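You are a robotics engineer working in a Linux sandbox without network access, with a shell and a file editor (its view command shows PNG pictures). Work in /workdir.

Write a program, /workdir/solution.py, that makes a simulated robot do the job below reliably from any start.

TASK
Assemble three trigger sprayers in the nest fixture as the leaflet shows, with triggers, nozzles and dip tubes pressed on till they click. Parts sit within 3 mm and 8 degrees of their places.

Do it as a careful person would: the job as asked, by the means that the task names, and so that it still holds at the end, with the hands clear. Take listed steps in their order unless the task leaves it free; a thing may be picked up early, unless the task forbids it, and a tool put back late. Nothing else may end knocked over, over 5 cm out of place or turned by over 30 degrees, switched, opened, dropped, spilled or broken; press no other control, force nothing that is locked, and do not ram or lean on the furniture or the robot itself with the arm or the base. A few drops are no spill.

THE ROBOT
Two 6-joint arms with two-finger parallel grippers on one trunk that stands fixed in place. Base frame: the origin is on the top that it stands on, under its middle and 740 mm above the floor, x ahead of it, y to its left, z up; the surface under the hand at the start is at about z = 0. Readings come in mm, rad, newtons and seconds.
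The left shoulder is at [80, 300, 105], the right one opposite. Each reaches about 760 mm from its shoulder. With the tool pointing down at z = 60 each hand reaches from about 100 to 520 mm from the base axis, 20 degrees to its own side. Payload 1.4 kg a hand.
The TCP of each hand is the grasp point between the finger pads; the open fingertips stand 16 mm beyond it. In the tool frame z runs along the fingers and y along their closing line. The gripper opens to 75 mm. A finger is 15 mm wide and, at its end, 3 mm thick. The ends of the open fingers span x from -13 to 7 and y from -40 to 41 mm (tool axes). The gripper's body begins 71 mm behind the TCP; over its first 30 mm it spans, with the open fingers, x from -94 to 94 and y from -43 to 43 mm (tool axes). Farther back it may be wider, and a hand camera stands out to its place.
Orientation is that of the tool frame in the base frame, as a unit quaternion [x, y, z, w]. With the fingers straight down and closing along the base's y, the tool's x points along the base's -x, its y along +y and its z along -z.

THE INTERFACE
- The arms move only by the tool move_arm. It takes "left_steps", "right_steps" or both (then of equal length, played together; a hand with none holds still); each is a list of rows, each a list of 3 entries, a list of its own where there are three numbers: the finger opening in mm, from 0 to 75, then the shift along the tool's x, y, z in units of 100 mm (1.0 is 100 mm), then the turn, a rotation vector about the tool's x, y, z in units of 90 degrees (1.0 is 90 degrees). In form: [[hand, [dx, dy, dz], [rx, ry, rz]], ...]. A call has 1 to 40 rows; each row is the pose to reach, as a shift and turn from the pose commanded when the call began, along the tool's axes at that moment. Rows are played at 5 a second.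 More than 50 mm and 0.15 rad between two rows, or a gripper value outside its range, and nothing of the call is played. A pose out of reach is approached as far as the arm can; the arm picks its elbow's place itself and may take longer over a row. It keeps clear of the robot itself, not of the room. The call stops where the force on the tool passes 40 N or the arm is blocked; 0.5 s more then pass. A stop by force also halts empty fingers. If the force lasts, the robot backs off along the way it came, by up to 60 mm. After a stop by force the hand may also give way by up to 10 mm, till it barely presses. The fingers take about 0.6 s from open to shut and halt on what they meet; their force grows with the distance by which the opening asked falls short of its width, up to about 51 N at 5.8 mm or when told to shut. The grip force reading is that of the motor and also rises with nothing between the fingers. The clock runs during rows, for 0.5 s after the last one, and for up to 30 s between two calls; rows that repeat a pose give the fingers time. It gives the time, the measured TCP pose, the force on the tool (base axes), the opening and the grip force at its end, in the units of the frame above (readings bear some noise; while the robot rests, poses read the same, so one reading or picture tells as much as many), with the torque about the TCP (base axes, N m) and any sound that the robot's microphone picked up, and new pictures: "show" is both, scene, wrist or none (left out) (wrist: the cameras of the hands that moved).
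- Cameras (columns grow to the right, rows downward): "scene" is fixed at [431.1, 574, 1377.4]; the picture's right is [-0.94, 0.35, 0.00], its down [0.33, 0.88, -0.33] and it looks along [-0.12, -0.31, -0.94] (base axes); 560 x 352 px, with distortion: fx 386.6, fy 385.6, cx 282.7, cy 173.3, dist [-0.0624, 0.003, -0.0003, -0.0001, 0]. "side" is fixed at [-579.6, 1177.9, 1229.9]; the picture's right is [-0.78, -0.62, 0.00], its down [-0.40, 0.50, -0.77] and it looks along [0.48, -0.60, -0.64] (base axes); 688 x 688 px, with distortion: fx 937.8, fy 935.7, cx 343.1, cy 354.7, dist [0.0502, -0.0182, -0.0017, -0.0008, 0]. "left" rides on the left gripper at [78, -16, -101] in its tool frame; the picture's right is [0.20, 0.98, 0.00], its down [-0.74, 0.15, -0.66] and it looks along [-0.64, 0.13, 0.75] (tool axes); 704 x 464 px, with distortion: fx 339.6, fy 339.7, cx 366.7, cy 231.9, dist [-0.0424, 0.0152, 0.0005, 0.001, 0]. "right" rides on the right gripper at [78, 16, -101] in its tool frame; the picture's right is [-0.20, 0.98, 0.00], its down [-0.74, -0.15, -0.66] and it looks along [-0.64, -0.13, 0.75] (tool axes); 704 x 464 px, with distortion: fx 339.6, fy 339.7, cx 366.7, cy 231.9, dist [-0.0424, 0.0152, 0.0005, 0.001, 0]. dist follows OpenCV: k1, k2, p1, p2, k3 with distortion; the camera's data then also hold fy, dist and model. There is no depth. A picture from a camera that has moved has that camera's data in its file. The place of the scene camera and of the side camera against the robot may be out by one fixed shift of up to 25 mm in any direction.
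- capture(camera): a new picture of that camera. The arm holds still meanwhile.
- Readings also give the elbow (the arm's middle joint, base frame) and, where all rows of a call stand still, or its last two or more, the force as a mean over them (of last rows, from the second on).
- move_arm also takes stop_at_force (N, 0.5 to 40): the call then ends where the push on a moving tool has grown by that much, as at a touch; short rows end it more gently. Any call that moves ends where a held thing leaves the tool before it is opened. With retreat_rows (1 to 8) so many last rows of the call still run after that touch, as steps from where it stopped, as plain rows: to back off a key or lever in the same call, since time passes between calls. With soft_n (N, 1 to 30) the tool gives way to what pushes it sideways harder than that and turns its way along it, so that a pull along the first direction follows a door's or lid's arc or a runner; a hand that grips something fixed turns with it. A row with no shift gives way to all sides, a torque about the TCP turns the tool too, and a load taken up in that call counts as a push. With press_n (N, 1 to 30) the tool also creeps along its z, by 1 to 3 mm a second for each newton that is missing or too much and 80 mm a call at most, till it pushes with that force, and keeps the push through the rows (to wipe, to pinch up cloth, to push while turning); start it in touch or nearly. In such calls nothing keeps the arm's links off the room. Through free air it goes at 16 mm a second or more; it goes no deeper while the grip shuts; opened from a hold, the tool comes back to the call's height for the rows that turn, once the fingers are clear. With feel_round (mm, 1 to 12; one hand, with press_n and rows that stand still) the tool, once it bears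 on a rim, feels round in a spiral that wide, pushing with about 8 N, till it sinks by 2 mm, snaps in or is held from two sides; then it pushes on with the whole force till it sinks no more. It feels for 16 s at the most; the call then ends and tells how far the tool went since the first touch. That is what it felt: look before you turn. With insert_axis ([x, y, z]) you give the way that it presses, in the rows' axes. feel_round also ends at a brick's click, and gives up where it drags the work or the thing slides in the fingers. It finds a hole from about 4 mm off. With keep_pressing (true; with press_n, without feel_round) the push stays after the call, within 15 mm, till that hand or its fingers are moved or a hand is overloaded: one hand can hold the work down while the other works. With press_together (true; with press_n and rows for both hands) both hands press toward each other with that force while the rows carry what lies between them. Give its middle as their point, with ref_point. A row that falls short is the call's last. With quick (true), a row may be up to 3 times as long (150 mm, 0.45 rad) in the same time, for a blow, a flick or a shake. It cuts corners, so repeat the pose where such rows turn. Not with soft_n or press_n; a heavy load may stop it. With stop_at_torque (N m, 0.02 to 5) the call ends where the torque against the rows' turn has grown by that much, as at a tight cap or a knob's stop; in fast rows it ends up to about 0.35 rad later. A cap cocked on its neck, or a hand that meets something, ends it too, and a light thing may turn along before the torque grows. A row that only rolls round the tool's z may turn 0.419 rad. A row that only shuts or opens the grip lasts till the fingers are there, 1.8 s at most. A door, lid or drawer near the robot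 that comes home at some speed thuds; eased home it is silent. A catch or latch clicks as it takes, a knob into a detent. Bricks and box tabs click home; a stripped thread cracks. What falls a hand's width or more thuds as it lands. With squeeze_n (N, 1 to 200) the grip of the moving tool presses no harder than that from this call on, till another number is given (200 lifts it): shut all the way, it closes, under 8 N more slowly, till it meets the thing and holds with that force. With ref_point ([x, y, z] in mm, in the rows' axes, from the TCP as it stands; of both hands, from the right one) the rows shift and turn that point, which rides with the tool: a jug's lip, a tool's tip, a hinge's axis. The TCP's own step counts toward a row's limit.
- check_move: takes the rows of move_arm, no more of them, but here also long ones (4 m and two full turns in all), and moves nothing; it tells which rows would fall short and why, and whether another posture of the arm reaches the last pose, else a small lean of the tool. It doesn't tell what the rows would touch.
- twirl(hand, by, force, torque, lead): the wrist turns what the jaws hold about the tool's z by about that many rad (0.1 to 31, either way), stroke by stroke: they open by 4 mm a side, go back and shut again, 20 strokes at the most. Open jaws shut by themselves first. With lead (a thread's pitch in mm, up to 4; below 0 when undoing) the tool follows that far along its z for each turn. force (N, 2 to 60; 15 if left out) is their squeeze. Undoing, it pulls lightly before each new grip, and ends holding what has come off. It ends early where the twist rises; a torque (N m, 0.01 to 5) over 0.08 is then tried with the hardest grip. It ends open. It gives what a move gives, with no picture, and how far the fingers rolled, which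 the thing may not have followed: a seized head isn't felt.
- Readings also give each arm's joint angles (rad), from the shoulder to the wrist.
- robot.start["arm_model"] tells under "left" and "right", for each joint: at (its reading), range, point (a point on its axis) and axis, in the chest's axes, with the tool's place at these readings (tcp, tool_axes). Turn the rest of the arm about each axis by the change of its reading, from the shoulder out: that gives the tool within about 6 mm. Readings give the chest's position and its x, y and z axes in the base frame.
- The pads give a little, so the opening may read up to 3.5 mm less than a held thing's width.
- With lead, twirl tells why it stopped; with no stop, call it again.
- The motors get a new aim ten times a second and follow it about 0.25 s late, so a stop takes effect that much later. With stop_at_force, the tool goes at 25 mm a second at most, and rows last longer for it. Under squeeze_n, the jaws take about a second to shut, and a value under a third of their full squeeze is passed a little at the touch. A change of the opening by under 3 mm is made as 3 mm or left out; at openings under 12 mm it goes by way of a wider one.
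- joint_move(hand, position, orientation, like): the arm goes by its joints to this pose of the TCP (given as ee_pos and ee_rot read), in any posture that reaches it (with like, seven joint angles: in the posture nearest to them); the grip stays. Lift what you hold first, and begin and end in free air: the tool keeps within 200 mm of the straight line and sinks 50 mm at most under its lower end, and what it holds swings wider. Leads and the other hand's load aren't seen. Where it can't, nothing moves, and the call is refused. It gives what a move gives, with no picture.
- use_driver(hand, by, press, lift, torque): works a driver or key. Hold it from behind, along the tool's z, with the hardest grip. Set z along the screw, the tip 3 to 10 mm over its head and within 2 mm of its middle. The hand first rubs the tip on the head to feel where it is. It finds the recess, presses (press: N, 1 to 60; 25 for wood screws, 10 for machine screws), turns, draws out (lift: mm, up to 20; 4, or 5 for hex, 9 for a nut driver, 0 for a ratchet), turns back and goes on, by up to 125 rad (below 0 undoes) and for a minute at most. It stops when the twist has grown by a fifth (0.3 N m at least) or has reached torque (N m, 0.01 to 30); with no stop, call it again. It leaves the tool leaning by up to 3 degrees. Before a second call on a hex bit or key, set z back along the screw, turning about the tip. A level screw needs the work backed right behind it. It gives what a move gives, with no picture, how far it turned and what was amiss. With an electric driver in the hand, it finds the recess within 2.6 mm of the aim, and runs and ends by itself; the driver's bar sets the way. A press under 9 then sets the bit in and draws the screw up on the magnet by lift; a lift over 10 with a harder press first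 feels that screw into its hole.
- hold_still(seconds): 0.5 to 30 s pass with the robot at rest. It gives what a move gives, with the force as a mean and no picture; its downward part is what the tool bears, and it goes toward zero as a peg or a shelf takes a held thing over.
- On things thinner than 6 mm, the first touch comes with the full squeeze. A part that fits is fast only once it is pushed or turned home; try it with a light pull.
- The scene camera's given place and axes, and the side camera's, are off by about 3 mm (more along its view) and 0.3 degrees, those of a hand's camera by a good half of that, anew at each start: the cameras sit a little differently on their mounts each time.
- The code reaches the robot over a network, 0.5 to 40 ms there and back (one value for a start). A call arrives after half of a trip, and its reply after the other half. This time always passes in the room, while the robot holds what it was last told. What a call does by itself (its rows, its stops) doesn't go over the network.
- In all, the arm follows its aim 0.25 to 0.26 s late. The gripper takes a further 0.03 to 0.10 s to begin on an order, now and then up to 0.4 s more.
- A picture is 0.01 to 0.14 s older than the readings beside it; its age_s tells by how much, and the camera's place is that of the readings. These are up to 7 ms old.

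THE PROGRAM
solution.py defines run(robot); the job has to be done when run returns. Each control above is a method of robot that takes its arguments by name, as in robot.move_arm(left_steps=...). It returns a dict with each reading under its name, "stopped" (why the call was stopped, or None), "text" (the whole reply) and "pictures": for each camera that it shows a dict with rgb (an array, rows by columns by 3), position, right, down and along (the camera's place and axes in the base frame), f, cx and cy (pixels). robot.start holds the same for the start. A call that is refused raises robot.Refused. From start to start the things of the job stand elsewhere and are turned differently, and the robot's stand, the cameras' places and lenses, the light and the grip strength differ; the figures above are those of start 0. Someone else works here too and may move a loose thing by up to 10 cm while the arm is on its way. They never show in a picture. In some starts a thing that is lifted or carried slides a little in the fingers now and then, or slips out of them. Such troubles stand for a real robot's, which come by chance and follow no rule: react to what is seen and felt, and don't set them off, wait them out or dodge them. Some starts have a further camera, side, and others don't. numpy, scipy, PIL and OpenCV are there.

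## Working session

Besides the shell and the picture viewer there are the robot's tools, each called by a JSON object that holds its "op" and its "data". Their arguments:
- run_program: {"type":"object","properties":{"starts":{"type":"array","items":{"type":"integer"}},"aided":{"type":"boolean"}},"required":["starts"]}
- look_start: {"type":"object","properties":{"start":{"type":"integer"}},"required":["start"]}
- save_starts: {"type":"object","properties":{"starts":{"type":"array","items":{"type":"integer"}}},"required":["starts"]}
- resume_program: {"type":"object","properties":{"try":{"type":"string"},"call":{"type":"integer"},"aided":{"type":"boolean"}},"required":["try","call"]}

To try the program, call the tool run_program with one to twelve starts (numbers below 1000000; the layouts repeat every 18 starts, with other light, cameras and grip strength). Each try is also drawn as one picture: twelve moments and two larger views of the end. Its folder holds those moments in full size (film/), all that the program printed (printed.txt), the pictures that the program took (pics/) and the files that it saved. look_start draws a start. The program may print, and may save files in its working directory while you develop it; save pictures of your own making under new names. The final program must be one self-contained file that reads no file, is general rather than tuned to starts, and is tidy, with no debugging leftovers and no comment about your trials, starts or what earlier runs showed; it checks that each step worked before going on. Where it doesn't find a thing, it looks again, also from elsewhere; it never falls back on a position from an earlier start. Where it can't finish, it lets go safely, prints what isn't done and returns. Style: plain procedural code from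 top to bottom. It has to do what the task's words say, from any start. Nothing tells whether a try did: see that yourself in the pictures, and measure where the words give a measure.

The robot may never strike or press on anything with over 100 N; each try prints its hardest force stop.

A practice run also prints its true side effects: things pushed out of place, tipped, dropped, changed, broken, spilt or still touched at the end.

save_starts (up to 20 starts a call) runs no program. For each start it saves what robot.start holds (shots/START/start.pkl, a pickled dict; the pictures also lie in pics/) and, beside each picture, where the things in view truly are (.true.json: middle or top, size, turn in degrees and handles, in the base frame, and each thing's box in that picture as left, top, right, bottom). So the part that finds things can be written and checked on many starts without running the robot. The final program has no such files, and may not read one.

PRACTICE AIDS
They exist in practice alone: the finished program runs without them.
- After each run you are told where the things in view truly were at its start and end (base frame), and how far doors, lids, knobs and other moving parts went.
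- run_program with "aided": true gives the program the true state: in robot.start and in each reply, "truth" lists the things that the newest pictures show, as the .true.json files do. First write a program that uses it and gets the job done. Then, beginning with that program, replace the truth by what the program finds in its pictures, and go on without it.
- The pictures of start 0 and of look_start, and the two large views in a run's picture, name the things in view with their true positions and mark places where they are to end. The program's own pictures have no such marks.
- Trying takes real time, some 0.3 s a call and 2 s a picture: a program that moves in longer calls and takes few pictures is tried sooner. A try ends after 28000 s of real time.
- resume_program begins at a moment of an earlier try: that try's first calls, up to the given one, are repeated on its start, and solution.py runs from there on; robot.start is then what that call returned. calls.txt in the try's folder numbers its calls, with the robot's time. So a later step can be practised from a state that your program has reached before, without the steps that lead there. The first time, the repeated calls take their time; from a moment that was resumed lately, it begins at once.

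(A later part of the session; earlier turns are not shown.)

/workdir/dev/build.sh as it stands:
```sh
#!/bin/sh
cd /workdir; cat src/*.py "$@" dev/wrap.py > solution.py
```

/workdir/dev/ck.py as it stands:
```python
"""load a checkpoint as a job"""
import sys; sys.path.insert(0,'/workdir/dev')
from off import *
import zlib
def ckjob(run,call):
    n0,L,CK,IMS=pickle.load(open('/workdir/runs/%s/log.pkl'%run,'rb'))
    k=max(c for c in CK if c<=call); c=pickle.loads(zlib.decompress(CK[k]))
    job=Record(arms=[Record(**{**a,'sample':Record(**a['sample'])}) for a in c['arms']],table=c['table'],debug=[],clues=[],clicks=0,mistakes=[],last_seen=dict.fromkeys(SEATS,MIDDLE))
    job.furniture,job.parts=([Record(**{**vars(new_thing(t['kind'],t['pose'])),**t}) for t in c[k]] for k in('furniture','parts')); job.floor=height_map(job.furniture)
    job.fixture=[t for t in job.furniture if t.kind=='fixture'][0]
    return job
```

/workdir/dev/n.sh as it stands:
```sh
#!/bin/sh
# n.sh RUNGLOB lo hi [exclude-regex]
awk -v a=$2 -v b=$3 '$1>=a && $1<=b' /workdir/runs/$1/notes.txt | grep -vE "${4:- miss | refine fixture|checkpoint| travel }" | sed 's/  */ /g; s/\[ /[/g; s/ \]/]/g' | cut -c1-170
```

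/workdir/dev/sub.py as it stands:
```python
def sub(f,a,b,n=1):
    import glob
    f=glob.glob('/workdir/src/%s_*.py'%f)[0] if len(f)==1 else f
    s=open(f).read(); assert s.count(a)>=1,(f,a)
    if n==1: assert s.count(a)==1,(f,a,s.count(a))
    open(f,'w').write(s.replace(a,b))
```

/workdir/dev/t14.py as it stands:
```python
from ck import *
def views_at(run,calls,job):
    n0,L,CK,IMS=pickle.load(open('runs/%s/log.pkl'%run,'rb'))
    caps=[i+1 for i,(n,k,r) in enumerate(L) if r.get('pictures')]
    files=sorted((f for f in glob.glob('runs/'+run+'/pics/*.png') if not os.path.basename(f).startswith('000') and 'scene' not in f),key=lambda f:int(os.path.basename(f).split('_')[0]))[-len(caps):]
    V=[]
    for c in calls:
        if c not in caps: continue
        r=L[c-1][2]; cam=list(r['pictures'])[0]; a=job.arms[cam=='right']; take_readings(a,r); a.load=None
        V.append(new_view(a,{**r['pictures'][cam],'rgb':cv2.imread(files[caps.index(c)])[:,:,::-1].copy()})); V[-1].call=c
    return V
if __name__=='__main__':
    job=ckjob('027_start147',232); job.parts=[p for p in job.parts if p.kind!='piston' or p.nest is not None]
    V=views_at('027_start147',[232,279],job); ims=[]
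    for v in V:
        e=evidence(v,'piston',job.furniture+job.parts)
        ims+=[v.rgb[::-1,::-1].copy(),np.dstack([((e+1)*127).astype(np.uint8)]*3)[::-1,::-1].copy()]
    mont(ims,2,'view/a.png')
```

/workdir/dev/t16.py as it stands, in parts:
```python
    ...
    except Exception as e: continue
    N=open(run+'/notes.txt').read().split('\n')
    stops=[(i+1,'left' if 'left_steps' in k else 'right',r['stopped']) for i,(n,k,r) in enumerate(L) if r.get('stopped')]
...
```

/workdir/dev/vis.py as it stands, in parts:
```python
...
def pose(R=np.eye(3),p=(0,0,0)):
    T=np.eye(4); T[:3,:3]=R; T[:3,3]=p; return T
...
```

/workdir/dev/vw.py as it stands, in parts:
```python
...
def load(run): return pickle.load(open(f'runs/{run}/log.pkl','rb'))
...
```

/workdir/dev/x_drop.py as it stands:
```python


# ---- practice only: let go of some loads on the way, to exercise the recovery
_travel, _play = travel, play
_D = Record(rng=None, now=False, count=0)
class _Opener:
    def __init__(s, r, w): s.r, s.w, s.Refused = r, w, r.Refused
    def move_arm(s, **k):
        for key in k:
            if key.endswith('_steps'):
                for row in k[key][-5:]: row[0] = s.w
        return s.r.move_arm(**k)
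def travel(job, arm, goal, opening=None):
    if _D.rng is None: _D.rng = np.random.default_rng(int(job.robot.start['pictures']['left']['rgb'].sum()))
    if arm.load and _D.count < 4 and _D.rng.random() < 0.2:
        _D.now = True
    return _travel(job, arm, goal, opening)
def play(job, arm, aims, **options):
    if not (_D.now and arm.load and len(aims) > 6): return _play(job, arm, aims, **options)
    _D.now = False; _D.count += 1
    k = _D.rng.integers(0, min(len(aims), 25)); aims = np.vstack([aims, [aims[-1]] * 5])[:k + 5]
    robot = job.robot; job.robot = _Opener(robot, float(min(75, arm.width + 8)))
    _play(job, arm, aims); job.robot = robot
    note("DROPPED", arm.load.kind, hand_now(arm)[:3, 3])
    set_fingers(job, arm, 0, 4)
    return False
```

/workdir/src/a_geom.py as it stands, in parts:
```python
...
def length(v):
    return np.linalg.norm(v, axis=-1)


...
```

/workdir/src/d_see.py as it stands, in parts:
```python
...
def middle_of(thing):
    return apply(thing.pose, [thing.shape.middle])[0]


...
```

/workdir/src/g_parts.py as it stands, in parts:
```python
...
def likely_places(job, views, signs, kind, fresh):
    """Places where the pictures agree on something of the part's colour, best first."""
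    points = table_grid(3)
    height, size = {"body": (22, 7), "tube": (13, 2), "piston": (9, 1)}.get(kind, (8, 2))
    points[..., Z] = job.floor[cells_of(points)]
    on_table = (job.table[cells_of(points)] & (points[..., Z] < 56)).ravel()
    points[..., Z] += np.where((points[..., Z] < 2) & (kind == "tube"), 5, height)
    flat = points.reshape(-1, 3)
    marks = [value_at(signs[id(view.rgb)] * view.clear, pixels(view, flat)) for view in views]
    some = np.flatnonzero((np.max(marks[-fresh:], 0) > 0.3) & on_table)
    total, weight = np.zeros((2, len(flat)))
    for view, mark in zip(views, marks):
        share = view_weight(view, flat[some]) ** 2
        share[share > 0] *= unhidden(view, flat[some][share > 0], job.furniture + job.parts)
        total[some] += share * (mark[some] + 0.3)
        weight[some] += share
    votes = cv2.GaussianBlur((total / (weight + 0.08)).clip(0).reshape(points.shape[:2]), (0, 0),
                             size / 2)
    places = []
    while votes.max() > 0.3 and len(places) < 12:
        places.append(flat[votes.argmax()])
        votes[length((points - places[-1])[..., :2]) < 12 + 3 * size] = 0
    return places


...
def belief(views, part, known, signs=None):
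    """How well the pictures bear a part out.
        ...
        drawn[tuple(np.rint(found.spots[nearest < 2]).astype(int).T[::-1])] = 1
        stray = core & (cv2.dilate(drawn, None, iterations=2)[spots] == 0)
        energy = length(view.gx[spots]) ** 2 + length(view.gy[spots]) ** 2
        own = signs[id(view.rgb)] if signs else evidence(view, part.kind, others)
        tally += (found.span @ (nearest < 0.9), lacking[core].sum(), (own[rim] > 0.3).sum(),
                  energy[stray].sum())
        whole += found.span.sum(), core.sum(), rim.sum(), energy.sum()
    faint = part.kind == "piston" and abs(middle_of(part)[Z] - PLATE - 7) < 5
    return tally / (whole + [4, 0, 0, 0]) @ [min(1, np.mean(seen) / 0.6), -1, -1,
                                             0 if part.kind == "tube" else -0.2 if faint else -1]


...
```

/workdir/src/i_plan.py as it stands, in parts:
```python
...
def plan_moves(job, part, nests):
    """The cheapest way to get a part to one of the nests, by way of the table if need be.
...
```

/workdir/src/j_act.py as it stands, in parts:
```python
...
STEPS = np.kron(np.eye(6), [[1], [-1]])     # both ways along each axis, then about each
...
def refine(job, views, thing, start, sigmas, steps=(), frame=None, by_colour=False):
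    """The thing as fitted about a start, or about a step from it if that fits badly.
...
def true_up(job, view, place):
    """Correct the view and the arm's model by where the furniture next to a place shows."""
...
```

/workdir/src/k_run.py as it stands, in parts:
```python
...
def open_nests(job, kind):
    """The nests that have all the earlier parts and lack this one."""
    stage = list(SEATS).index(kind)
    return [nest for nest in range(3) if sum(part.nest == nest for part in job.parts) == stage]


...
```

```bash
cd /workdir; dev/n.sh 029_start162 473 520 " miss | refine | travel |checkpoint" | awk 'NR<8 || NR%4==0 || !/ in /' | cut -c1-110;  X=" miss | refine | travel |checkpoint| in | press | ease | held | body 0| result | FED |snap|candidate.* (-0|0\.[0-2])[0-9.]*$"; echo; dev/n.sh 028_start158 120 260 "$X" | cut -c1-100; echo;  dev/n.sh 028_start158 395 450 "$X" | cut -c1-100
```

```text
473 MAKE ROOM nozzle [453.2 131.1 16.] inf
473 SWEEP nozzle 12.04 [-117.4 24.9 0.]
473 PLAN nozzle [453.2 131.1 16.] left 12.04 False
475 belief 0.76
479 in 120.00 [118.8 -25.9 2.] [0.2 -0.1 0.]
480 in 116.57 [115. -24.6 -0.9] [3.3 -1.1 0.6]
481 in 113.14 [110.7 -25.3 -1.2] [3.4 -0.2 -0.4]
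482 in 109.71 [107.4 -23. -1.4] [3.1 -1.3 0.7]
486 in 96.00 [94.3 -19.8 -0.5] [3.1 -1. 0.4]
490 in 82.29 [81.3 -16.8 -0.4] [1.2 0. -0.4]
494 in 68.57 [67.6 -14.9 0.4] [3.2 -1.1 0.]
498 in 54.86 [53.3 -11.9 -1.1] [2.4 -0.3 -0.5]
502 in 41.14 [41.2 -8.6 0.3] [2.9 -1.8 0.4]
506 in 27.43 [27.1 -5.7 0.5] [2.6 -0.1 0.3]
510 in 13.71 [13.7 -3.4 1.1] [2.3 -1.2 -0.5]
514 in 0.00 [0.8 -1.6 -0.2] [2.3 -1. 0.1]
515 FORGET nozzle [337.6 155.4 0.] 0.66
517 candidate nozzle [363. 170. 8.] 1 0.65
517 MAKE ROOM nozzle [368.6 165.3 8.5] 11.10
517 PLAN nozzle [368.6 165.3 8.5] left 11.10 False
519 belief 0.75

120 grip body [0.9 -0.7 0.8 0.1 0.1 0.] 27.00 27.00 [0.7 0.3 1.5]
123 DROPPED body [169.1 -16.8 99.6]
124 FORGET body [168.3 -24.5 0.] 1.00
128 candidate body [324. 56. 22.] 1 0.34
130 candidate body [333. 62. 22.] 2 0.56
130 MAKE ROOM body [312.1 47.9 16.8] 3.56
130 PLAN body [312.1 47.9 16.8] right 3.56 False
135 belief 0.61
135 MAKE ROOM body [312.7 49. 20.6] 3.54
135 PLAN body [312.7 49. 20.6] right 3.54 False
139 belief 0.58
146 grip body [-0.1 0. 0.2 -0. 0. -0.1] 62.40 63.00 [0.2 0. 0.2]
148 PUT ASIDE
156 MAKE ROOM nozzle [335.2 113.7 0.3] 0.38
156 PLAN nozzle [335.2 113.7 0.3] left 0.38 False
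159 belief 0.79
167 grip nozzle [0.3 -0.1 0.4 0. 0. 0.] 16.50 17 [0. 0.1 -0.]
169 PUT ASIDE
177 MAKE ROOM piston [325.9 -52.3 0.5] 0.01
177 PLAN piston [325.9 -52.3 0.5] left 0.01 False
179 belief 0.78
179 dot 0.86 0.48448145
187 grip piston [0.1 0.2 0.1 0. -0. -0.1] 8.00 9.60 [-0.1 0.3 0.1]
189 PUT ASIDE
197 MAKE ROOM trigger [316.5 30.8 4.7] 0.20
197 PLAN trigger [316.5 30.8 4.7] right 0.20 False
200 belief -1.01
200 FORGET trigger [318.1 49.8 0.] 0.77
200 candidate trigger [330. 11. 8.] 1 0.68
200 MAKE ROOM trigger [330.1 6.4 4.7] 0.14
200 PLAN trigger [330.1 6.4 4.7] left 0.14 False
203 belief 0.82
211 grip trigger [-0.1 -0.2 -0.2 0. 0. 0.1] 16.00 16.70 [0.1 -0.1 0.3]
213 PUT ASIDE
221 PLAN body [485.8 -215.7 20.6] left inf False
221 FORGET body [521.7 -219.4 0.] 1.00
223 candidate body [504. -202. 22.] 1 0.65
223 MAKE ROOM body [481.4 -217.1 14.4] 4.12
223 PLAN body [481.4 -217.1 14.4] right 4.12 False
226 belief 0.50
233 grip body [-0.3 0.1 0.1 0. -0.1 -0.1] 62.40 63.00 [-0.6 0. -0.]
235 PUT ASIDE
243 PLAN body [439.6 -369.1 15.3] left inf False
243 FORGET body [472.4 -385.6 0.] 1.00
245 candidate body [462. -376. 22.] 1 0.57
245 MAKE ROOM body [440.9 -369.5 14.4] 3.20
245 PLAN body [440.9 -369.5 14.4] right 3.20 False
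247 belief 0.59
254 grip body [0.1 0.1 0.3 0. 0.1 0.] 62.40 63.00 [-0.3 -0. -0.1]
256 PUT ASIDE

399 dot 0.59 0.5527147
399 MAKE ROOM piston [460.7 489.4 5.2] inf
399 PLAN piston [460.7 489.4 5.2] left inf False
399 FORGET piston [450.9 490. 0.] 0.50
401 candidate piston [588. 353. 9.] 1 0.32
408 candidate piston [375. 494. 9.] 2 0.31
408 candidate piston [285. -55. 9.] 1 0.30
412 candidate piston [291. -58. 9.] 2 0.39
412 candidate piston [294. -73. 9.] 2 0.37
416 candidate piston [285. -67. 9.] 3 0.53
416 MAKE ROOM piston [278.4 -62.4 5.] 8.88
416 PLAN piston [278.4 -62.4 5.] right 8.88 False
419 belief 0.24
419 FORGET piston [287.5 -66.5 0.] 0.53
421 candidate piston [291. -70. 9.] 2 0.31
421 candidate piston [279. -61. 9.] 2 0.30
425 candidate piston [291. -70. 9.] 3 0.35
425 candidate piston [279. -61. 9.] 3 0.33
428 candidate piston [291. -70. 9.] 3 0.35
428 candidate piston [279. -61. 9.] 3 0.33
430 candidate piston [288. -67. 9.] 3 0.43
432 candidate piston [393. 164. 39.] 3 0.45
436 candidate piston [288. -67. 9.] 3 0.43
436 MAKE ROOM piston [278.1 -61.8 5.] 9.27
436 PLAN piston [278.1 -61.8 5.] left 9.27 False
438 belief 0.62
438 dot -0.29 1.0454919
446 grip piston [0.2 0.2 0.5 -0.1 0. -0.1] 19.70 21.00 [1.5 -2. 1.6]
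448 PUT ASIDE
```

```bash
cd /workdir; export OMP_NUM_THREADS=1; X=" miss | refine | travel |checkpoint| in | press | ease | held | body 0| result | FED |snap|candidate.* (-0|0\.[0-2])[0-9.]*$"; dev/n.sh 028_start156 395 466 "$X" | cut -c1-200; echo;  dev/n.sh 028_start159 442 480 "$X" | cut -c1-200; echo; dev/n.sh 028_start160 712 745 "$X" | cut -c1-100; python3 dev/ov.py 028_start158 "419,-419,438,-438" 4 330 piston
```

```text
398 FORGET trigger [79.8 114.9 0.] 1.00
401 candidate trigger [75. 104. 8.] 1 0.64
401 PLAN trigger [89.4 94.5 14.1] left 25.23 True
405 belief 0.54
413 grip trigger [-0.3 0. 0.3 0. -0. 0.1] 16.00 16.70 [-0. 0.4 -0.1]
423 PLAN trigger [131.1 69.1 8.3] right 8.69 False
426 belief -0.74
426 FORGET trigger [140. 60.3 0.] 1.00
426 candidate trigger [162. 41. 8.] 1 0.72
426 PLAN trigger [143.8 59.2 14.1] right 26.61 True
428 belief 0.62
436 grip trigger [0.3 -0.1 0.2 -0.1 0.1 -0.] 16.00 16.70 [-1.2 -1.9 -0.2]
446 PLAN trigger [82.1 114.8 8.3] left 8.83 False
448 REPLY None ["left hand out of reach, approached as far as the arm can: row 31 (row 31: the arm would meet the robot's body; short by 8.0 mm and 0.07 rad)"]
449 belief 0.67
451 REPLY None ["left hand out of reach, approached as far as the arm can: row 1 (row 1: the arm would meet the robot's body; short by 4.0 mm and 0.035 rad)"]
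451 FAILED PICK False
452 MAKE ROOM own 19.51 1.04
452 PLAN trigger [82. 111.1 8.4] right 1.04 False
455 belief 0.73
463 grip trigger [-0.1 -0. 0.3 0. -0. -0.] 16.10 16.70 [0. 0.6 0.]
465 PUT ASIDE

444 DROPPED piston [107.2 97.9 65.4]
445 FORGET piston [101.2 90.9 0.] 1.00
448 candidate piston [114. 83. 9.] 1 0.53
448 candidate piston [99. 89. 9.] 1 0.51
448 candidate piston [-75. 50. 9.] 1 0.31
450 candidate piston [111. 86. 9.] 2 0.66
450 PLAN piston [115.7 82.8 5.] right 30.27 True
452 belief 0.53
452 dot 0.06 1.1118506
455 FAILED PICK False
456 PLAN piston [113.3 83.1 5.] left 30.70 True
459 belief 0.67
459 dot 0.75 0.5112668
461 FAILED PICK False
462 PLAN piston [113.8 83.2 5.] right 47.36 True
465 belief 0.60
465 dot 0.44 0.6337214
473 grip piston [-0.1 -0.5 0.3 0. -0. -0.] 8.30 9.60 [-0.3 -1.5 1.]
477 FORGET piston [164.2 55.8 0.] 1.00
479 candidate piston [177. 98. 9.] 1 0.51
479 candidate piston [165. 107. 9.] 1 0.53

712 PLAN trigger [112.2 95.2 8.3] left 12.20 False
715 belief -0.52
715 FORGET trigger [100.7 100. 0.] 1.00
715 candidate trigger [72. 107. 8.] 1 0.47
715 candidate trigger [90. 101. 8.] 1 0.47
718 candidate trigger [84. 104. 8.] 2 0.68
718 PLAN trigger [100.4 97.5 14.1] left 30.70 True
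721 belief 0.66
729 grip trigger [0.5 0.2 -0.2 0. 0.1 0.] 16.10 16.70 [-0.2 -0.1 -0.3]
739 PLAN trigger [250.1 166.7 8.3] left 13.19 False
741 belief -0.82
741 FORGET trigger [250.1 179.2 0.] 1.00
741 candidate trigger [255. 215. 8.] 1 0.49
741 candidate trigger [252. 197. 8.] 1 0.49
741 candidate trigger [249. 179. 8.] 1 0.46
744 candidate trigger [252. 197. 8.] 2 0.61
744 PLAN trigger [250.1 182.4 14.1] left 31.20 True
```

View /workdir/view/a.png

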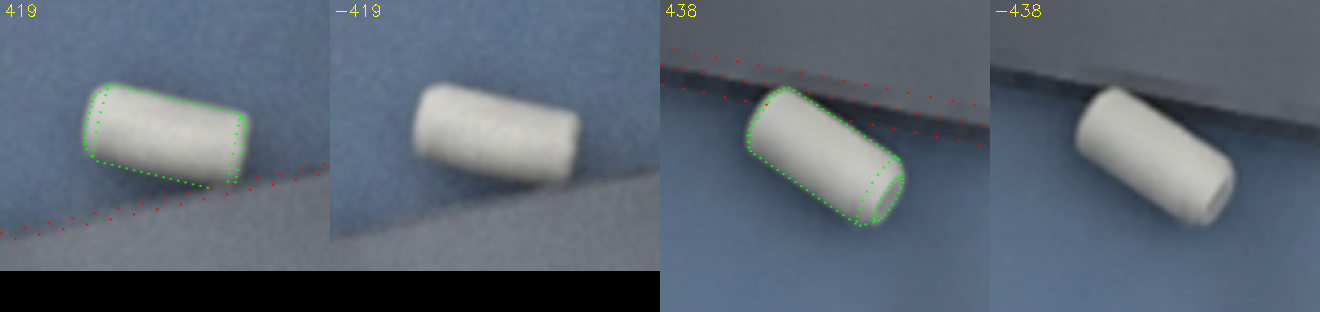

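```bash
cd /workdir; export OMP_NUM_THREADS=1; cat > dev/t20.py <<'E'
from t14 import *
import off,re
src=open('src/g_parts.py').read().replace("    return tally / (whole","    TAL[:]=[tally/whole]\n    return tally / (whole"); off.TAL=[0]; exec(src,vars(off))
job=ckjob('028_start158',416); p=[p for p in job.parts if p.kind=='piston' and p.nest is None][0]
for c in (419,438):
    v=views_at('028_start158',[c],job); true_up(job,v[0],middle_of(p)); f=refine(job,v,p,p.pose,(1.5, 1.5, 0.1, 0.004, 0.004, 0.1),2.5*STEPS[:4],by_colour=True)
    print(c,off.belief(v,f,job.furniture),off.TAL)
for run in sorted(glob.glob('runs/02[2-8]_start*')):
    try: n0,L,CK,IMS=pickle.load(open(run+'/log.pkl','rb'))
    except: continue
    N=open(run+'/notes.txt').read().split('\n')
    for l in N:
        if ' held trigger' in l:
            c=int(l.split()[0])-n0; r=L[c-1][2]; cam=list(r['pictures'])[0]; T=[t for t in r.get('truth') or [] if 'trigger' in t['name'] and length(np.array(t['centre'])-r[cam+'_ee_pos'])<45]
            if T and 55<T[0]['tilt']<125 and T[0]['centre'][2]>35:
                for n,k,r2 in L[c+6:]:
                    U=[t for t in r2.get('truth') or [] if 'trigger' in t['name'] and length((np.array(t['centre'])-T[0]['centre'])[:2])<45]
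                    if U: break
                print(run[5:],c,T[0]['tilt'],T[0]['centre'],'->',U and (U[0]['tilt'],U[0]['centre']))
E
python3 dev/t20.py; grep -n "def trigger_shape" -A16 src/b_models.py
```

```text
419 0.23926939113514453 [array([0.49, 0.  , 0.  , 0.21])]
438 0.6325158082048338 [array([0.75, 0.  , 0.  , 0.06])]
025_start106 346 90 [101.0, 97.0, 46.0] -> (90, [100.0, 96.0, 23.0])
025_start85 426 89 [229.0, 67.0, 47.0] -> (90, [231.0, 66.0, 23.0])
028_start156 417 88 [138.0, 61.0, 50.0] -> (164, [155.0, 46.0, 6.0])
028_start156 440 89 [71.0, 119.0, 50.0] -> (90, [70.0, 119.0, 23.0])
028_start156 467 90 [190.0, -19.0, 48.0] -> (90, [190.0, -20.0, 23.0])
028_start156 488 91 [280.0, -29.0, 49.0] -> (90, [280.0, -28.0, 23.0])
028_start159 675 91 [167.0, 121.0, 42.0] -> (90, [168.0, 118.0, 23.0])
028_start160 706 90 [103.0, 98.0, 47.0] -> (164, [84.0, 104.0, 6.0])
028_start160 733 89 [249.0, 180.0, 51.0] -> (164, [251.0, 200.0, 6.0])
028_start160 759 90 [249.0, 181.0, 49.0] -> (90, [248.0, 183.0, 23.0])
174:def trigger_shape():
175-    ribs = [[(x, y, z) for y in (-8.33, 8.33) for z in heights] for x, heights in zip(
176-        np.linspace(-8.33, -37.55, 5),
177-        ((8.3, 12.28), (8.66, 11.5), (10.34, 13.5), (14.5, 17.7), (21.4, 25)))]
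178-    hub = square(0, 0, 8.33, 0) + square(0, 0, 8.33, 12.28)
179-    return shape([hub] + [a + b for a, b in zip(ribs, ribs[1:])],
180-                 [(square(0, 0, 5.22, 12.28), (0, 0, 1), 0), (square(0, 0, 6.4, 0), (0, 0, -1), 0)],
181-                 1.2)
182-
183-
184-def nozzle_shape():
185-    return shape([square(0, 0, 8.5, 0) + square(0, 0, 8.5, 13.14) + square(0, 0, 6.6, 15.63)],
186-                 [(ring(0, 0, 15.7, 2.96), (0, 0, 1), -1), (square(0, 0, 4.8, 0), (0, 0, -1), 1)], 1.0)
187-
188-
189-def tube_shape():
190-    return shape([lathe(X, 0, 0, (-108.5, 1.0), (-106, 2.03), (-21.3, 2.03)),
```

```bash
cd /workdir; for r in runs/02[3-8]_start*; do awk -v r=${r#runs/} '/ PLAN /{p=$3" "$4" "$5" "$6" "$7} / belief /{ if ($3>-0.1 && $3<0.42) print r,$1,$3,p}' $r/notes.txt; done
```

```text
025_start79 242 0.39 trigger [434.4 -74. 0.2] left
025_start87 83 0.16 body [256.5 483.3 3.3] left
025_start87 87 0.37 body [254.3 485.4 3.7] left
025_start87 91 0.38 body [257.5 482.1 8.1] left
025_start95 171 0.35 body [562.9 544.9 5.8] left
025_start99 448 0.38 nozzle [ 440.6 -109.2 8.5]
025_start99 600 0.00 nozzle [488.1 212.2 8.5] left
025_start99 610 0.36 nozzle [489.2 211.7 10. ]
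027_start147 263 0.32 piston [383.7 534.2 10.9] left
028_start158 419 0.24 piston [278.4 -62.4 5. ]
028_start158 459 0.39 piston [101. -55.3 4.9] right
028_start163 246 0.27 piston [352.8 -15.5 20.9] right
028_start163 318 0.15 piston [368.3 -28.6 21. ]
```

```bash
cd /workdir/dev && cat > p.py <<'E'
from sub import sub
sub('j','    if fitted.belief < 0.33:','    if fitted.belief < (0.2 if part.kind == "piston" else 0.33):')
sub('i','''[(0, 0), (0, 10), (0, -10)], [(-27.3, 0)]),''','''[(0, 0), (0, 10), (0, -10)], [(-27.3, 0)],
                          [(2.2, 90)], [(2.2, -90)]),''')
sub('i','''                             [(90, 0), (80, 0)]),''','''                             [(90, 0), (80, 0)], [(0, 90)], [(0, -90)], [(15.5, 180)]),''')
E
python3 p.py; cd ..; cat > dev/t19.py <<'E'
from t14 import *
for c in (130,223,245):
    job=ckjob('028_start158',c); p=min((p for p in job.parts if p.kind=='body' and p.nest is None),key=lambda p:abs(p.pose[2,2]))
    t=time.time(); pl=plan_moves(job,p,open_nests(job,'body')); print(round(time.time()-t,1),pl.cost,pl.arm.name,p.pose[:3,3],p.pose[2,:3],pl.put and pl.put.part[:3].ravel())
E
OMP_NUM_THREADS=1 python3 dev/t19.py; dev/build.sh dev/x_drop.py
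```

```text
3.3 42.83120391883841 right [312.15  47.89  16.85] [-0.03  1.   -0.09] [ -0.71  -0.03   0.71 117.76   0.71   0.03   0.71 -47.44  -0.04   1.     0.    14.44]
3.2 44.36831643218913 right [ 481.37 -217.13   14.4 ] [-0.04  1.    0.  ] [ -0.92  -0.04   0.38 256.89   0.38   0.01   0.92 -28.45  -0.04   1.     0.    14.44]
3.2 42.979832156358796 right [ 440.91 -369.46   14.44] [-0.04  1.   -0.  ] [ -0.38  -0.01   0.92  73.54   0.92   0.04   0.38 -53.78  -0.04   1.     0.    14.44]
```

{"op": "run_program", "data": {"starts": [163,164,165,166,167,168,169,170,171,172], "aided": true}}

```text
start 163: the program ran to its end; ended at 1817 s after 864 calls; force stops 0; side effects: none; picture: runs/030_start163/film.png
truly, at the start (base frame, mm): sprayer body middle [273.0, 480.0, 35.0], turned -16.0 degrees; pump piston middle [235.0, -32.0, 10.0], turned -114.0 degrees; sprayer body middle [505.0, 516.0, 35.0], turned 115.0 degrees; pump piston middle [419.0, -214.0, 10.0], turned 39.0 degrees; sprayer body middle [155.0, 186.0, 35.0], turned -59.0 degrees; pump piston middle [257.0, -120.0, 18.0], turned 148.0 degrees; blue trigger middle [168.0, -134.0, 7.0], turned 100.0 degrees; blue nozzle middle [284.0, 188.0, 8.0], turned 105.0 degrees; dip tube middle [235.0, 384.0, 20.0], turned -90.0 degrees; blue trigger middle [252.0, 21.0, 7.0], turned 135.0 degrees; dip tube middle [235.0, 336.0, 20.0], turned -90.0 degrees; blue trigger middle [469.0, -235.0, 7.0], turned 152.0 degrees; blue nozzle middle [143.0, 39.0, 8.0], turned -115.0 degrees; dip tube middle [235.0, 288.0, 20.0], turned -90.0 degrees; leaflet middle [564.0, 56.0, 133.0], turned -99.0 degrees
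truly, at the end (base frame, mm): sprayer body middle [372.0, 184.0, 51.0], turned -90.0 degrees; pump piston middle [367.0, 184.0, 61.0], turned -48.0 degrees; sprayer body middle [372.0, 15.0, 51.0], turned -89.0 degrees; pump piston middle [367.0, 15.0, 61.0], turned 24.0 degrees; sprayer body middle [372.0, 99.0, 51.0], turned -90.0 degrees; pump piston middle [367.0, 99.0, 61.0], turned 180.0 degrees; blue trigger middle [370.0, 184.0, 76.0], turned -90.0 degrees; blue nozzle middle [385.0, 99.0, 84.0], turned 179.0 degrees; dip tube middle [235.0, 384.0, 20.0], turned -90.0 degrees; blue trigger middle [57.0, 1.0, 7.0], turned -22.0 degrees; blue nozzle middle [127.0, -260.0, 8.0], turned 70.0 degrees; dip tube middle [294.0, 100.0, 45.0], turned -90.0 degrees; blue trigger middle [370.0, 99.0, 76.0], turned -90.0 degrees; blue nozzle middle [385.0, 184.0, 84.0], turned -1.0 degrees; dip tube middle [294.0, 184.0, 45.0], turned -91.0 degrees
Not done: the sprayer in nest 1 lacks its trigger, nozzle, tube.
VERDICT ('BAD', 3, [('trigger', None), ('nozzle', None), ('tube', None)]) ['0.54', '0.49', '0.52']
calls 863 pics 238 cpu 214 DROPPED:204,367,486,773 FORGET:205,243,368,487,709,774 FAILED:706 out of reach:486

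start 164: the program ran to its end; ended at 1346 s after 824 calls; force stops 0; side effects: none; picture: runs/030_start164/film.png
truly, at the start (base frame, mm): sprayer body middle [166.0, 508.0, 35.0], turned -42.0 degrees; pump piston middle [465.0, -107.0, 10.0], turned 174.0 degrees; sprayer body middle [230.0, 282.0, 35.0], turned 20.0 degrees; pump piston middle [181.0, 151.0, 10.0], turned 118.0 degrees; sprayer body middle [306.0, 611.0, 35.0], turned 151.0 degrees; pump piston middle [495.0, 35.0, 10.0], turned -114.0 degrees; blue trigger middle [534.0, -183.0, 7.0], turned 23.0 degrees; blue nozzle middle [254.0, -221.0, 8.0], turned -73.0 degrees; dip tube middle [285.0, 484.0, 20.0], turned -90.0 degrees; blue trigger middle [496.0, 113.0, 7.0], turned 23.0 degrees; blue nozzle middle [315.0, -113.0, 16.0], turned -35.0 degrees; dip tube middle [285.0, 436.0, 20.0], turned -90.0 degrees; blue trigger middle [93.0, -134.0, 7.0], turned -107.0 degrees; blue nozzle middle [281.0, -158.0, 16.0], turned 136.0 degrees; dip tube middle [285.0, 388.0, 20.0], turned -90.0 degrees; leaflet middle [645.0, 150.0, 133.0], turned -94.0 degrees
truly, at the end (base frame, mm): sprayer body middle [422.0, 284.0, 51.0], turned -90.0 degrees; pump piston middle [417.0, 115.0, 61.0], turned -40.0 degrees; sprayer body middle [422.0, 200.0, 51.0], turned -90.0 degrees; pump piston middle [418.0, 200.0, 61.0], turned -152.0 degrees; sprayer body middle [422.0, 114.0, 51.0], turned -90.0 degrees; pump piston middle [417.0, 284.0, 61.0], turned -104.0 degrees; blue trigger middle [420.0, 200.0, 76.0], turned -90.0 degrees; blue nozzle middle [435.0, 114.0, 84.0], turned -90.0 degrees; dip tube middle [344.0, 114.0, 45.0], turned -90.0 degrees; blue trigger middle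 [420.0, 115.0, 76.0], turned -90.0 degrees; blue nozzle middle [435.0, 284.0, 84.0], turned 0.0 degrees; dip tube middle [344.0, 284.0, 45.0], turned -90.0 degrees; blue trigger middle [420.0, 284.0, 76.0], turned -90.0 degrees; blue nozzle middle [435.0, 200.0, 84.0], turned 1.0 degrees; dip tube middle [344.0, 200.0, 45.0], turned -90.0 degrees
VERDICT OK ['0.54', '0.55', '0.55']
calls 823 pics 180 cpu 113 DROPPED:177,415,431,572 FORGET:178,337,416,432,573,785 FAILED:476,584 RETRY:171,413 SLID:176 PUT ASIDE:176,414,489 MAKE ROOM:470,477 REGRIP:398 STOP:336,784

start 165: the program ran to its end; ended at 1255 s after 759 calls; force stops 0; side effects: none; picture: runs/030_start165/film.png
truly, at the start (base frame, mm): sprayer body middle [124.0, 488.0, 35.0], turned -101.0 degrees; pump piston middle [298.0, -135.0, 18.0], turned 49.0 degrees; sprayer body middle [186.0, 158.0, 32.0], turned -72.0 degrees; pump piston middle [122.0, -103.0, 10.0], turned -11.0 degrees; sprayer body middle [294.0, 78.0, 35.0], turned 132.0 degrees; pump piston middle [270.0, 203.0, 10.0], turned -162.0 degrees; blue trigger middle [349.0, -198.0, 15.0], turned 154.0 degrees; blue nozzle middle [64.0, 56.0, 8.0], turned -105.0 degrees; dip tube middle [235.0, 434.0, 20.0], turned -90.0 degrees; blue trigger middle [141.0, -8.0, 7.0], turned 102.0 degrees; blue nozzle middle [259.0, -139.0, 16.0], turned 90.0 degrees; dip tube middle [235.0, 386.0, 20.0], turned -90.0 degrees; blue trigger middle [312.0, -71.0, 15.0], turned -178.0 degrees; blue nozzle middle [217.0, 37.0, 8.0], turned -54.0 degrees; dip tube middle [235.0, 338.0, 20.0], turned -90.0 degrees; leaflet middle [568.0, 174.0, 133.0], turned -81.0 degrees
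truly, at the end (base frame, mm): sprayer body middle [372.0, 235.0, 51.0], turned -90.0 degrees; pump piston middle [367.0, 65.0, 61.0], turned 12.0 degrees; sprayer body middle [372.0, 65.0, 51.0], turned -90.0 degrees; pump piston middle [367.0, 234.0, 61.0], turned 90.0 degrees; sprayer body middle [372.0, 150.0, 51.0], turned -90.0 degrees; pump piston middle [368.0, 150.0, 61.0], turned 11.0 degrees; blue trigger middle [370.0, 235.0, 76.0], turned -90.0 degrees; blue nozzle middle [385.0, 150.0, 84.0], turned 179.0 degrees; dip tube middle [294.0, 65.0, 45.0], turned -90.0 degrees; blue trigger middle [370.0, 65.0, 76.0], turned -90.0 degrees; blue nozzle middle [385.0, 65.0, 84.0], turned -180.0 degrees; dip tube middle [294.0, 150.0, 45.0], turned -90.0 degrees; blue trigger middle [370.0, 150.0, 76.0], turned -91.0 degrees; blue nozzle middle [385.0, 235.0, 84.0], turned -1.0 degrees; dip tube middle [294.0, 235.0, 45.0], turned -90.0 degrees
VERDICT OK ['0.54', '0.51', '0.54']
calls 758 pics 175 cpu 123 DROPPED:163,179,194,304 FORGET:164,180,195,305 RETRY:124,134,140,146,152,161,634 PUT ASIDE:162 WEDGED:694

start 166: the program ran to its end; ended at 1209 s after 752 calls; force stops 0; side effects: none; picture: runs/030_start166/film.png
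truly, at the start (base frame, mm): sprayer body middle [193.0, 194.0, 35.0], turned 82.0 degrees; pump piston middle [403.0, -111.0, 10.0], turned -17.0 degrees; sprayer body middle [580.0, 448.0, 35.0], turned -163.0 degrees; pump piston middle [294.0, 147.0, 10.0], turned 35.0 degrees; sprayer body middle [269.0, 568.0, 35.0], turned -120.0 degrees; pump piston middle [150.0, 16.0, 10.0], turned 165.0 degrees; blue trigger middle [233.0, -252.0, 8.0], turned 154.0 degrees; blue nozzle middle [240.0, 115.0, 8.0], turned -79.0 degrees; dip tube middle [235.0, 434.0, 20.0], turned -90.0 degrees; blue trigger middle [102.0, 40.0, 7.0], turned 89.0 degrees; blue nozzle middle [107.0, -72.0, 8.0], turned 61.0 degrees; dip tube middle [235.0, 386.0, 20.0], turned -90.0 degrees; blue trigger middle [280.0, -138.0, 19.0], turned 139.0 degrees; blue nozzle middle [438.0, -28.0, 8.0], turned 18.0 degrees; dip tube middle [235.0, 338.0, 20.0], turned -90.0 degrees; leaflet middle [586.0, 47.0, 133.0], turned -92.0 degrees
truly, at the end (base frame, mm): sprayer body middle [372.0, 65.0, 51.0], turned -90.0 degrees; pump piston middle [367.0, 64.0, 61.0], turned 30.0 degrees; sprayer body middle [372.0, 150.0, 51.0], turned -91.0 degrees; pump piston middle [367.0, 150.0, 61.0], turned 77.0 degrees; sprayer body middle [372.0, 235.0, 51.0], turned -90.0 degrees; pump piston middle [368.0, 235.0, 61.0], turned -149.0 degrees; blue trigger middle [370.0, 65.0, 76.0], turned -91.0 degrees; blue nozzle middle [385.0, 235.0, 84.0], turned -1.0 degrees; dip tube middle [294.0, 65.0, 45.0], turned -90.0 degrees; blue trigger middle [370.0, 150.0, 76.0], turned -91.0 degrees; blue nozzle middle [385.0, 150.0, 84.0], turned 179.0 degrees; dip tube middle [294.0, 151.0, 45.0], turned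 89.0 degrees; blue trigger middle [370.0, 235.0, 76.0], turned -91.0 degrees; blue nozzle middle [385.0, 65.0, 84.0], turned -1.0 degrees; dip tube middle [294.0, 235.0, 45.0], turned -90.0 degrees
VERDICT OK ['0.51', '0.51', '0.48']
calls 751 pics 169 cpu 117 DROPPED:115,403,457,473 FORGET:116,353,404,458,474,663 RETRY:68,77,86,95,104,113,335 PUT ASIDE:114 STOP:662

start 167: the program ran to its end; ended at 1745 s after 905 calls; force stops 0; side effects: none; picture: runs/030_start167/film.png
truly, at the start (base frame, mm): sprayer body middle [370.0, 694.0, 34.0], turned 99.0 degrees; pump piston middle [285.0, 356.0, 10.0], turned -92.0 degrees; sprayer body middle [564.0, 571.0, 32.0], turned 177.0 degrees; pump piston middle [485.0, 130.0, 10.0], turned -118.0 degrees; sprayer body middle [167.0, 312.0, 35.0], turned -147.0 degrees; pump piston middle [327.0, 193.0, 10.0], turned -133.0 degrees; blue trigger middle [106.0, -22.0, 7.0], turned 116.0 degrees; blue nozzle middle [242.0, 176.0, 8.0], turned -134.0 degrees; dip tube middle [285.0, 584.0, 20.0], turned -90.0 degrees; blue trigger middle [561.0, 6.0, 7.0], turned 36.0 degrees; blue nozzle middle [289.0, -198.0, 8.0], turned 114.0 degrees; dip tube middle [285.0, 536.0, 20.0], turned -90.0 degrees; blue trigger middle [352.0, 263.0, 11.0], turned 75.0 degrees; blue nozzle middle [246.0, 74.0, 16.0], turned -132.0 degrees; dip tube middle [285.0, 488.0, 20.0], turned -90.0 degrees; leaflet middle [639.0, 280.0, 133.0], turned -87.0 degrees
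truly, at the end (base frame, mm): sprayer body middle [422.0, 385.0, 51.0], turned -90.0 degrees; pump piston middle [417.0, 385.0, 61.0], turned -123.0 degrees; sprayer body middle [422.0, 215.0, 51.0], turned -90.0 degrees; pump piston middle [417.0, 215.0, 61.0], turned -104.0 degrees; sprayer body middle [422.0, 300.0, 51.0], turned -90.0 degrees; pump piston middle [417.0, 300.0, 61.0], turned -102.0 degrees; blue trigger middle [420.0, 300.0, 76.0], turned -90.0 degrees; blue nozzle middle [435.0, 215.0, 84.0], turned 90.0 degrees; dip tube middle [344.0, 385.0, 45.0], turned -90.0 degrees; blue trigger middle [420.0, 385.0, 76.0], turned -90.0 degrees; blue nozzle middle [435.0, 385.0, 84.0], turned 179.0 degrees; dip tube middle [344.0, 299.0, 45.0], turned -90.0 degrees; blue trigger middle [420.0, 215.0, 76.0], turned -90.0 degrees; blue nozzle middle [435.0, 300.0, 84.0], turned -90.0 degrees; dip tube middle [344.0, 215.0, 45.0], turned -90.0 degrees
VERDICT OK ['0.51', '0.51', '0.51']
calls 904 pics 232 cpu 269 DROPPED:61,178,350,370 FORGET:62,76,179,315,351,371,550,662 RETRY:470

start 168: the program ran to its end; ended at 1153 s after 717 calls; force stops 0; side effects: none; picture: runs/030_start168/film.png
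truly, at the start (base frame, mm): sprayer body middle [325.0, 297.0, 35.0], turned 4.0 degrees; pump piston middle [459.0, -8.0, 10.0], turned 74.0 degrees; sprayer body middle [512.0, 465.0, 35.0], turned 150.0 degrees; pump piston middle [319.0, 157.0, 10.0], turned 105.0 degrees; sprayer body middle [198.0, 255.0, 35.0], turned -162.0 degrees; pump piston middle [388.0, -23.0, 18.0], turned -62.0 degrees; blue trigger middle [174.0, -224.0, 7.0], turned 82.0 degrees; blue nozzle middle [206.0, 67.0, 8.0], turned -80.0 degrees; dip tube middle [285.0, 484.0, 20.0], turned -90.0 degrees; blue trigger middle [530.0, -163.0, 7.0], turned 111.0 degrees; blue nozzle middle [503.0, -111.0, 8.0], turned 136.0 degrees; dip tube middle [285.0, 436.0, 20.0], turned -90.0 degrees; blue nozzle middle [301.0, 79.0, 8.0], turned -177.0 degrees; dip tube middle [285.0, 388.0, 20.0], turned -90.0 degrees; leaflet middle [603.0, 154.0, 133.0], turned -89.0 degrees
truly, at the end (base frame, mm): sprayer body middle [422.0, 200.0, 51.0], turned -90.0 degrees; pump piston middle [418.0, 115.0, 61.0], turned 118.0 degrees; sprayer body middle [422.0, 115.0, 51.0], turned -90.0 degrees; pump piston middle [417.0, 285.0, 61.0], turned 130.0 degrees; sprayer body middle [422.0, 285.0, 51.0], turned -90.0 degrees; pump piston middle [417.0, 200.0, 61.0], turned -29.0 degrees; blue trigger middle [420.0, 115.0, 76.0], turned -90.0 degrees; blue nozzle middle [435.0, 285.0, 84.0], turned -1.0 degrees; dip tube middle [344.0, 115.0, 45.0], turned -90.0 degrees; blue trigger middle [420.0, 285.0, 76.0], turned -90.0 degrees; blue nozzle middle [435.0, 115.0, 84.0], turned 179.0 degrees; dip tube middle [344.0, 200.0, 45.0], turned -91.0 degrees; blue trigger middle [420.0, 200.0, 76.0], turned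 -91.0 degrees; blue nozzle middle [435.0, 200.0, 84.0], turned 179.0 degrees; dip tube middle [344.0, 285.0, 45.0], turned -90.0 degrees
VERDICT OK ['0.50', '0.51', '0.51']
calls 716 pics 162 cpu 102 DROPPED:248,459,613,663 FORGET:249,460,614,664 RETRY:559 SLID:505

start 169: the program ran to its end; ended at 1393 s after 817 calls; force stops 0; side effects: none; picture: runs/030_start169/film.png
truly, at the start (base frame, mm): sprayer body middle [319.0, 191.0, 35.0], turned 35.0 degrees; pump piston middle [170.0, -336.0, 10.0], turned -15.0 degrees; sprayer body middle [180.0, 46.0, 35.0], turned 56.0 degrees; pump piston middle [260.0, 151.0, 10.0], turned -168.0 degrees; sprayer body middle [311.0, 78.0, 35.0], turned 0.0 degrees; pump piston middle [535.0, -239.0, 10.0], turned 71.0 degrees; blue trigger middle [500.0, -265.0, 7.0], turned 167.0 degrees; blue nozzle middle [325.0, 8.0, 8.0], turned -157.0 degrees; dip tube middle [285.0, 384.0, 20.0], turned -90.0 degrees; blue trigger middle [107.0, -188.0, 7.0], turned -118.0 degrees; blue nozzle middle [323.0, -194.0, 16.0], turned -180.0 degrees; dip tube middle [285.0, 336.0, 20.0], turned -90.0 degrees; blue trigger middle [429.0, -60.0, 13.0], turned -156.0 degrees; blue nozzle middle [307.0, -110.0, 16.0], turned 92.0 degrees; dip tube middle [285.0, 288.0, 20.0], turned -90.0 degrees; leaflet middle [623.0, 42.0, 133.0], turned -99.0 degrees
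truly, at the end (base frame, mm): sprayer body middle [422.0, 100.0, 51.0], turned -90.0 degrees; pump piston middle [417.0, 100.0, 61.0], turned -128.0 degrees; sprayer body middle [422.0, 15.0, 51.0], turned -90.0 degrees; pump piston middle [417.0, 185.0, 61.0], turned -111.0 degrees; sprayer body middle [422.0, 185.0, 51.0], turned -90.0 degrees; pump piston middle [417.0, 15.0, 61.0], turned 30.0 degrees; blue trigger middle [420.0, 185.0, 76.0], turned -90.0 degrees; blue nozzle middle [435.0, 185.0, 84.0], turned -90.0 degrees; dip tube middle [344.0, 15.0, 45.0], turned -90.0 degrees; blue trigger middle [420.0, 15.0, 76.0], turned -90.0 degrees; blue nozzle middle [435.0, 15.0, 84.0], turned 91.0 degrees; dip tube middle [344.0, 100.0, 45.0], turned -90.0 degrees; blue trigger middle [420.0, 100.0, 76.0], turned -90.0 degrees; blue nozzle middle [435.0, 100.0, 84.0], turned 89.0 degrees; dip tube middle [344.0, 185.0, 45.0], turned -91.0 degrees
VERDICT OK ['0.68', '0.49', '0.53']
calls 816 pics 182 cpu 128 DROPPED:60,153,228,247 FORGET:61,154,162,187,229,248 FLIPPED:252

start 170: the program ran to its end; ended at 1183 s after 729 calls; force stops 0; side effects: none; picture: runs/030_start170/film.png
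truly, at the start (base frame, mm): sprayer body middle [153.0, 113.0, 15.0], turned -154.0 degrees; pump piston middle [445.0, -137.0, 10.0], turned 95.0 degrees; sprayer body middle [310.0, 178.0, 32.0], turned 4.0 degrees; pump piston middle [234.0, 59.0, 10.0], turned 164.0 degrees; sprayer body middle [224.0, 182.0, 35.0], turned -115.0 degrees; pump piston middle [293.0, 15.0, 10.0], turned 90.0 degrees; blue trigger middle [233.0, -30.0, 7.0], turned 60.0 degrees; blue nozzle middle [36.0, -88.0, 8.0], turned -179.0 degrees; dip tube middle [235.0, 384.0, 20.0], turned -90.0 degrees; blue trigger middle [208.0, 108.0, 7.0], turned 125.0 degrees; blue nozzle middle [404.0, -114.0, 8.0], turned -156.0 degrees; dip tube middle [235.0, 336.0, 20.0], turned -90.0 degrees; blue trigger middle [304.0, -163.0, 15.0], turned -147.0 degrees; blue nozzle middle [281.0, 89.0, 8.0], turned 72.0 degrees; dip tube middle [235.0, 288.0, 20.0], turned -90.0 degrees; leaflet middle [585.0, 158.0, 133.0], turned -85.0 degrees
truly, at the end (base frame, mm): sprayer body middle [372.0, 100.0, 51.0], turned -90.0 degrees; pump piston middle [367.0, 15.0, 61.0], turned 75.0 degrees; sprayer body middle [372.0, 15.0, 51.0], turned -90.0 degrees; pump piston middle [367.0, 100.0, 61.0], turned -141.0 degrees; sprayer body middle [372.0, 185.0, 51.0], turned -90.0 degrees; pump piston middle [367.0, 185.0, 61.0], turned 146.0 degrees; blue trigger middle [370.0, 100.0, 76.0], turned -89.0 degrees; blue nozzle middle [385.0, 100.0, 84.0], turned 180.0 degrees; dip tube middle [294.0, 185.0, 45.0], turned -90.0 degrees; blue trigger middle [370.0, 15.0, 76.0], turned -90.0 degrees; blue nozzle middle [385.0, 15.0, 84.0], turned -180.0 degrees; dip tube middle [294.0, 100.0, 45.0], turned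 -90.0 degrees; blue trigger middle [370.0, 185.0, 76.0], turned -91.0 degrees; blue nozzle middle [385.0, 185.0, 84.0], turned 179.0 degrees; dip tube middle [294.0, 15.0, 45.0], turned -90.0 degrees
VERDICT OK ['0.57', '0.49', '0.53']
calls 728 pics 157 cpu 91 DROPPED:278,330,348 FORGET:279,331,349 RETRY:221,690,699,709 WEDGED:708,718 REGRIP:385

start 171: the program ran to its end; ended at 2063 s after 817 calls; force stops 0; side effects: none; picture: runs/030_start171/film.png
truly, at the start (base frame, mm): sprayer body middle [299.0, 554.0, 35.0], turned 2.0 degrees; pump piston middle [361.0, -269.0, 10.0], turned 33.0 degrees; sprayer body middle [220.0, 507.0, 32.0], turned 2.0 degrees; sprayer body middle [299.0, 175.0, 35.0], turned 112.0 degrees; pump piston middle [472.0, -103.0, 10.0], turned 174.0 degrees; blue trigger middle [261.0, -250.0, 8.0], turned 157.0 degrees; blue nozzle middle [374.0, -143.0, 16.0], turned -153.0 degrees; dip tube middle [285.0, 434.0, 20.0], turned -90.0 degrees; blue trigger middle [155.0, 120.0, 7.0], turned 101.0 degrees; blue nozzle middle [281.0, 80.0, 8.0], turned -120.0 degrees; dip tube middle [285.0, 386.0, 20.0], turned -90.0 degrees; blue trigger middle [514.0, -267.0, 7.0], turned -32.0 degrees; blue nozzle middle [435.0, -108.0, 9.0], turned 76.0 degrees; dip tube middle [285.0, 338.0, 20.0], turned -90.0 degrees; leaflet middle [620.0, 123.0, 133.0], turned -83.0 degrees
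truly, at the end (base frame, mm): sprayer body middle [345.0, 395.0, 26.0], turned -177.0 degrees; pump piston middle [417.0, 65.0, 61.0], turned 30.0 degrees; sprayer body middle [422.0, 65.0, 51.0], turned -90.0 degrees; pump piston middle [418.0, 149.0, 61.0], turned -150.0 degrees; sprayer body middle [422.0, 150.0, 51.0], turned -90.0 degrees; pump piston middle [438.0, 21.0, 21.0], turned -140.0 degrees; blue trigger middle [261.0, -250.0, 8.0], turned 157.0 degrees; blue nozzle middle [435.0, 65.0, 84.0], turned -179.0 degrees; dip tube middle [344.0, 150.0, 45.0], turned -90.0 degrees; blue trigger middle [420.0, 150.0, 76.0], turned -90.0 degrees; blue nozzle middle [435.0, 150.0, 84.0], turned -91.0 degrees; dip tube middle [290.0, 386.0, 31.0], turned -117.0 degrees; blue trigger middle [420.0, 65.0, 76.0], turned -90.0 degrees; blue nozzle middle [435.0, -108.0, 9.0], turned 76.0 degrees; dip tube middle [344.0, 65.0, 45.0], turned -90.0 degrees
Not done: the sprayer in nest 3 lacks its body, piston, trigger, nozzle, tube.
VERDICT ('BAD', 3, [('body', None), ('piston', None), ('trigger', None), ('nozzle', None), ('tube', ([290.0, 386.0, 31.0], 64, -117.0))]) ['0.52', '0.50']
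calls 816 pics 245 cpu 506 DROPPED:61,238,258,504 FORGET:62,130,259,505,763 PUT ASIDE:120,189 out of reach:457 STOP:258

start 172: the program ran to its end; ended at 1280 s after 798 calls; force stops 0; side effects: none; picture: runs/030_start172/film.png
truly, at the start (base frame, mm): sprayer body middle [592.0, 396.0, 35.0], turned -75.0 degrees; pump piston middle [342.0, -147.0, 18.0], turned -32.0 degrees; sprayer body middle [288.0, 564.0, 32.0], turned -177.0 degrees; pump piston middle [182.0, -248.0, 10.0], turned -149.0 degrees; sprayer body middle [205.0, 30.0, 35.0], turned 131.0 degrees; pump piston middle [293.0, -327.0, 10.0], turned 67.0 degrees; blue trigger middle [220.0, -264.0, 8.0], turned 116.0 degrees; blue nozzle middle [487.0, -122.0, 8.0], turned -7.0 degrees; dip tube middle [285.0, 384.0, 20.0], turned -90.0 degrees; blue trigger middle [308.0, 113.0, 7.0], turned -130.0 degrees; blue nozzle middle [490.0, -86.0, 8.0], turned 94.0 degrees; dip tube middle [285.0, 336.0, 20.0], turned -90.0 degrees; blue trigger middle [501.0, -232.0, 7.0], turned -88.0 degrees; blue nozzle middle [182.0, -176.0, 8.0], turned -89.0 degrees; dip tube middle [285.0, 288.0, 20.0], turned -90.0 degrees; leaflet middle [645.0, 59.0, 133.0], turned -96.0 degrees
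truly, at the end (base frame, mm): sprayer body middle [422.0, 185.0, 51.0], turned -90.0 degrees; pump piston middle [417.0, 185.0, 61.0], turned -96.0 degrees; sprayer body middle [422.0, 15.0, 51.0], turned -90.0 degrees; pump piston middle [417.0, 99.0, 61.0], turned -94.0 degrees; sprayer body middle [422.0, 99.0, 51.0], turned -90.0 degrees; pump piston middle [418.0, 15.0, 61.0], turned 92.0 degrees; blue trigger middle [420.0, 14.0, 76.0], turned -89.0 degrees; blue nozzle middle [435.0, 185.0, 84.0], turned 90.0 degrees; dip tube middle [344.0, 185.0, 45.0], turned -90.0 degrees; blue trigger middle [420.0, 185.0, 76.0], turned -90.0 degrees; blue nozzle middle [435.0, 99.0, 84.0], turned 180.0 degrees; dip tube middle [344.0, 15.0, 45.0], turned -90.0 degrees; blue trigger middle [420.0, 99.0, 76.0], turned -90.0 degrees; blue nozzle middle [435.0, 15.0, 84.0], turned -89.0 degrees; dip tube middle [344.0, 99.0, 45.0], turned -90.0 degrees
VERDICT OK ['0.50', '0.50', '0.49']
calls 797 pics 174 cpu 109 DROPPED:166,279,474,492 FORGET:167,280,475,493
```

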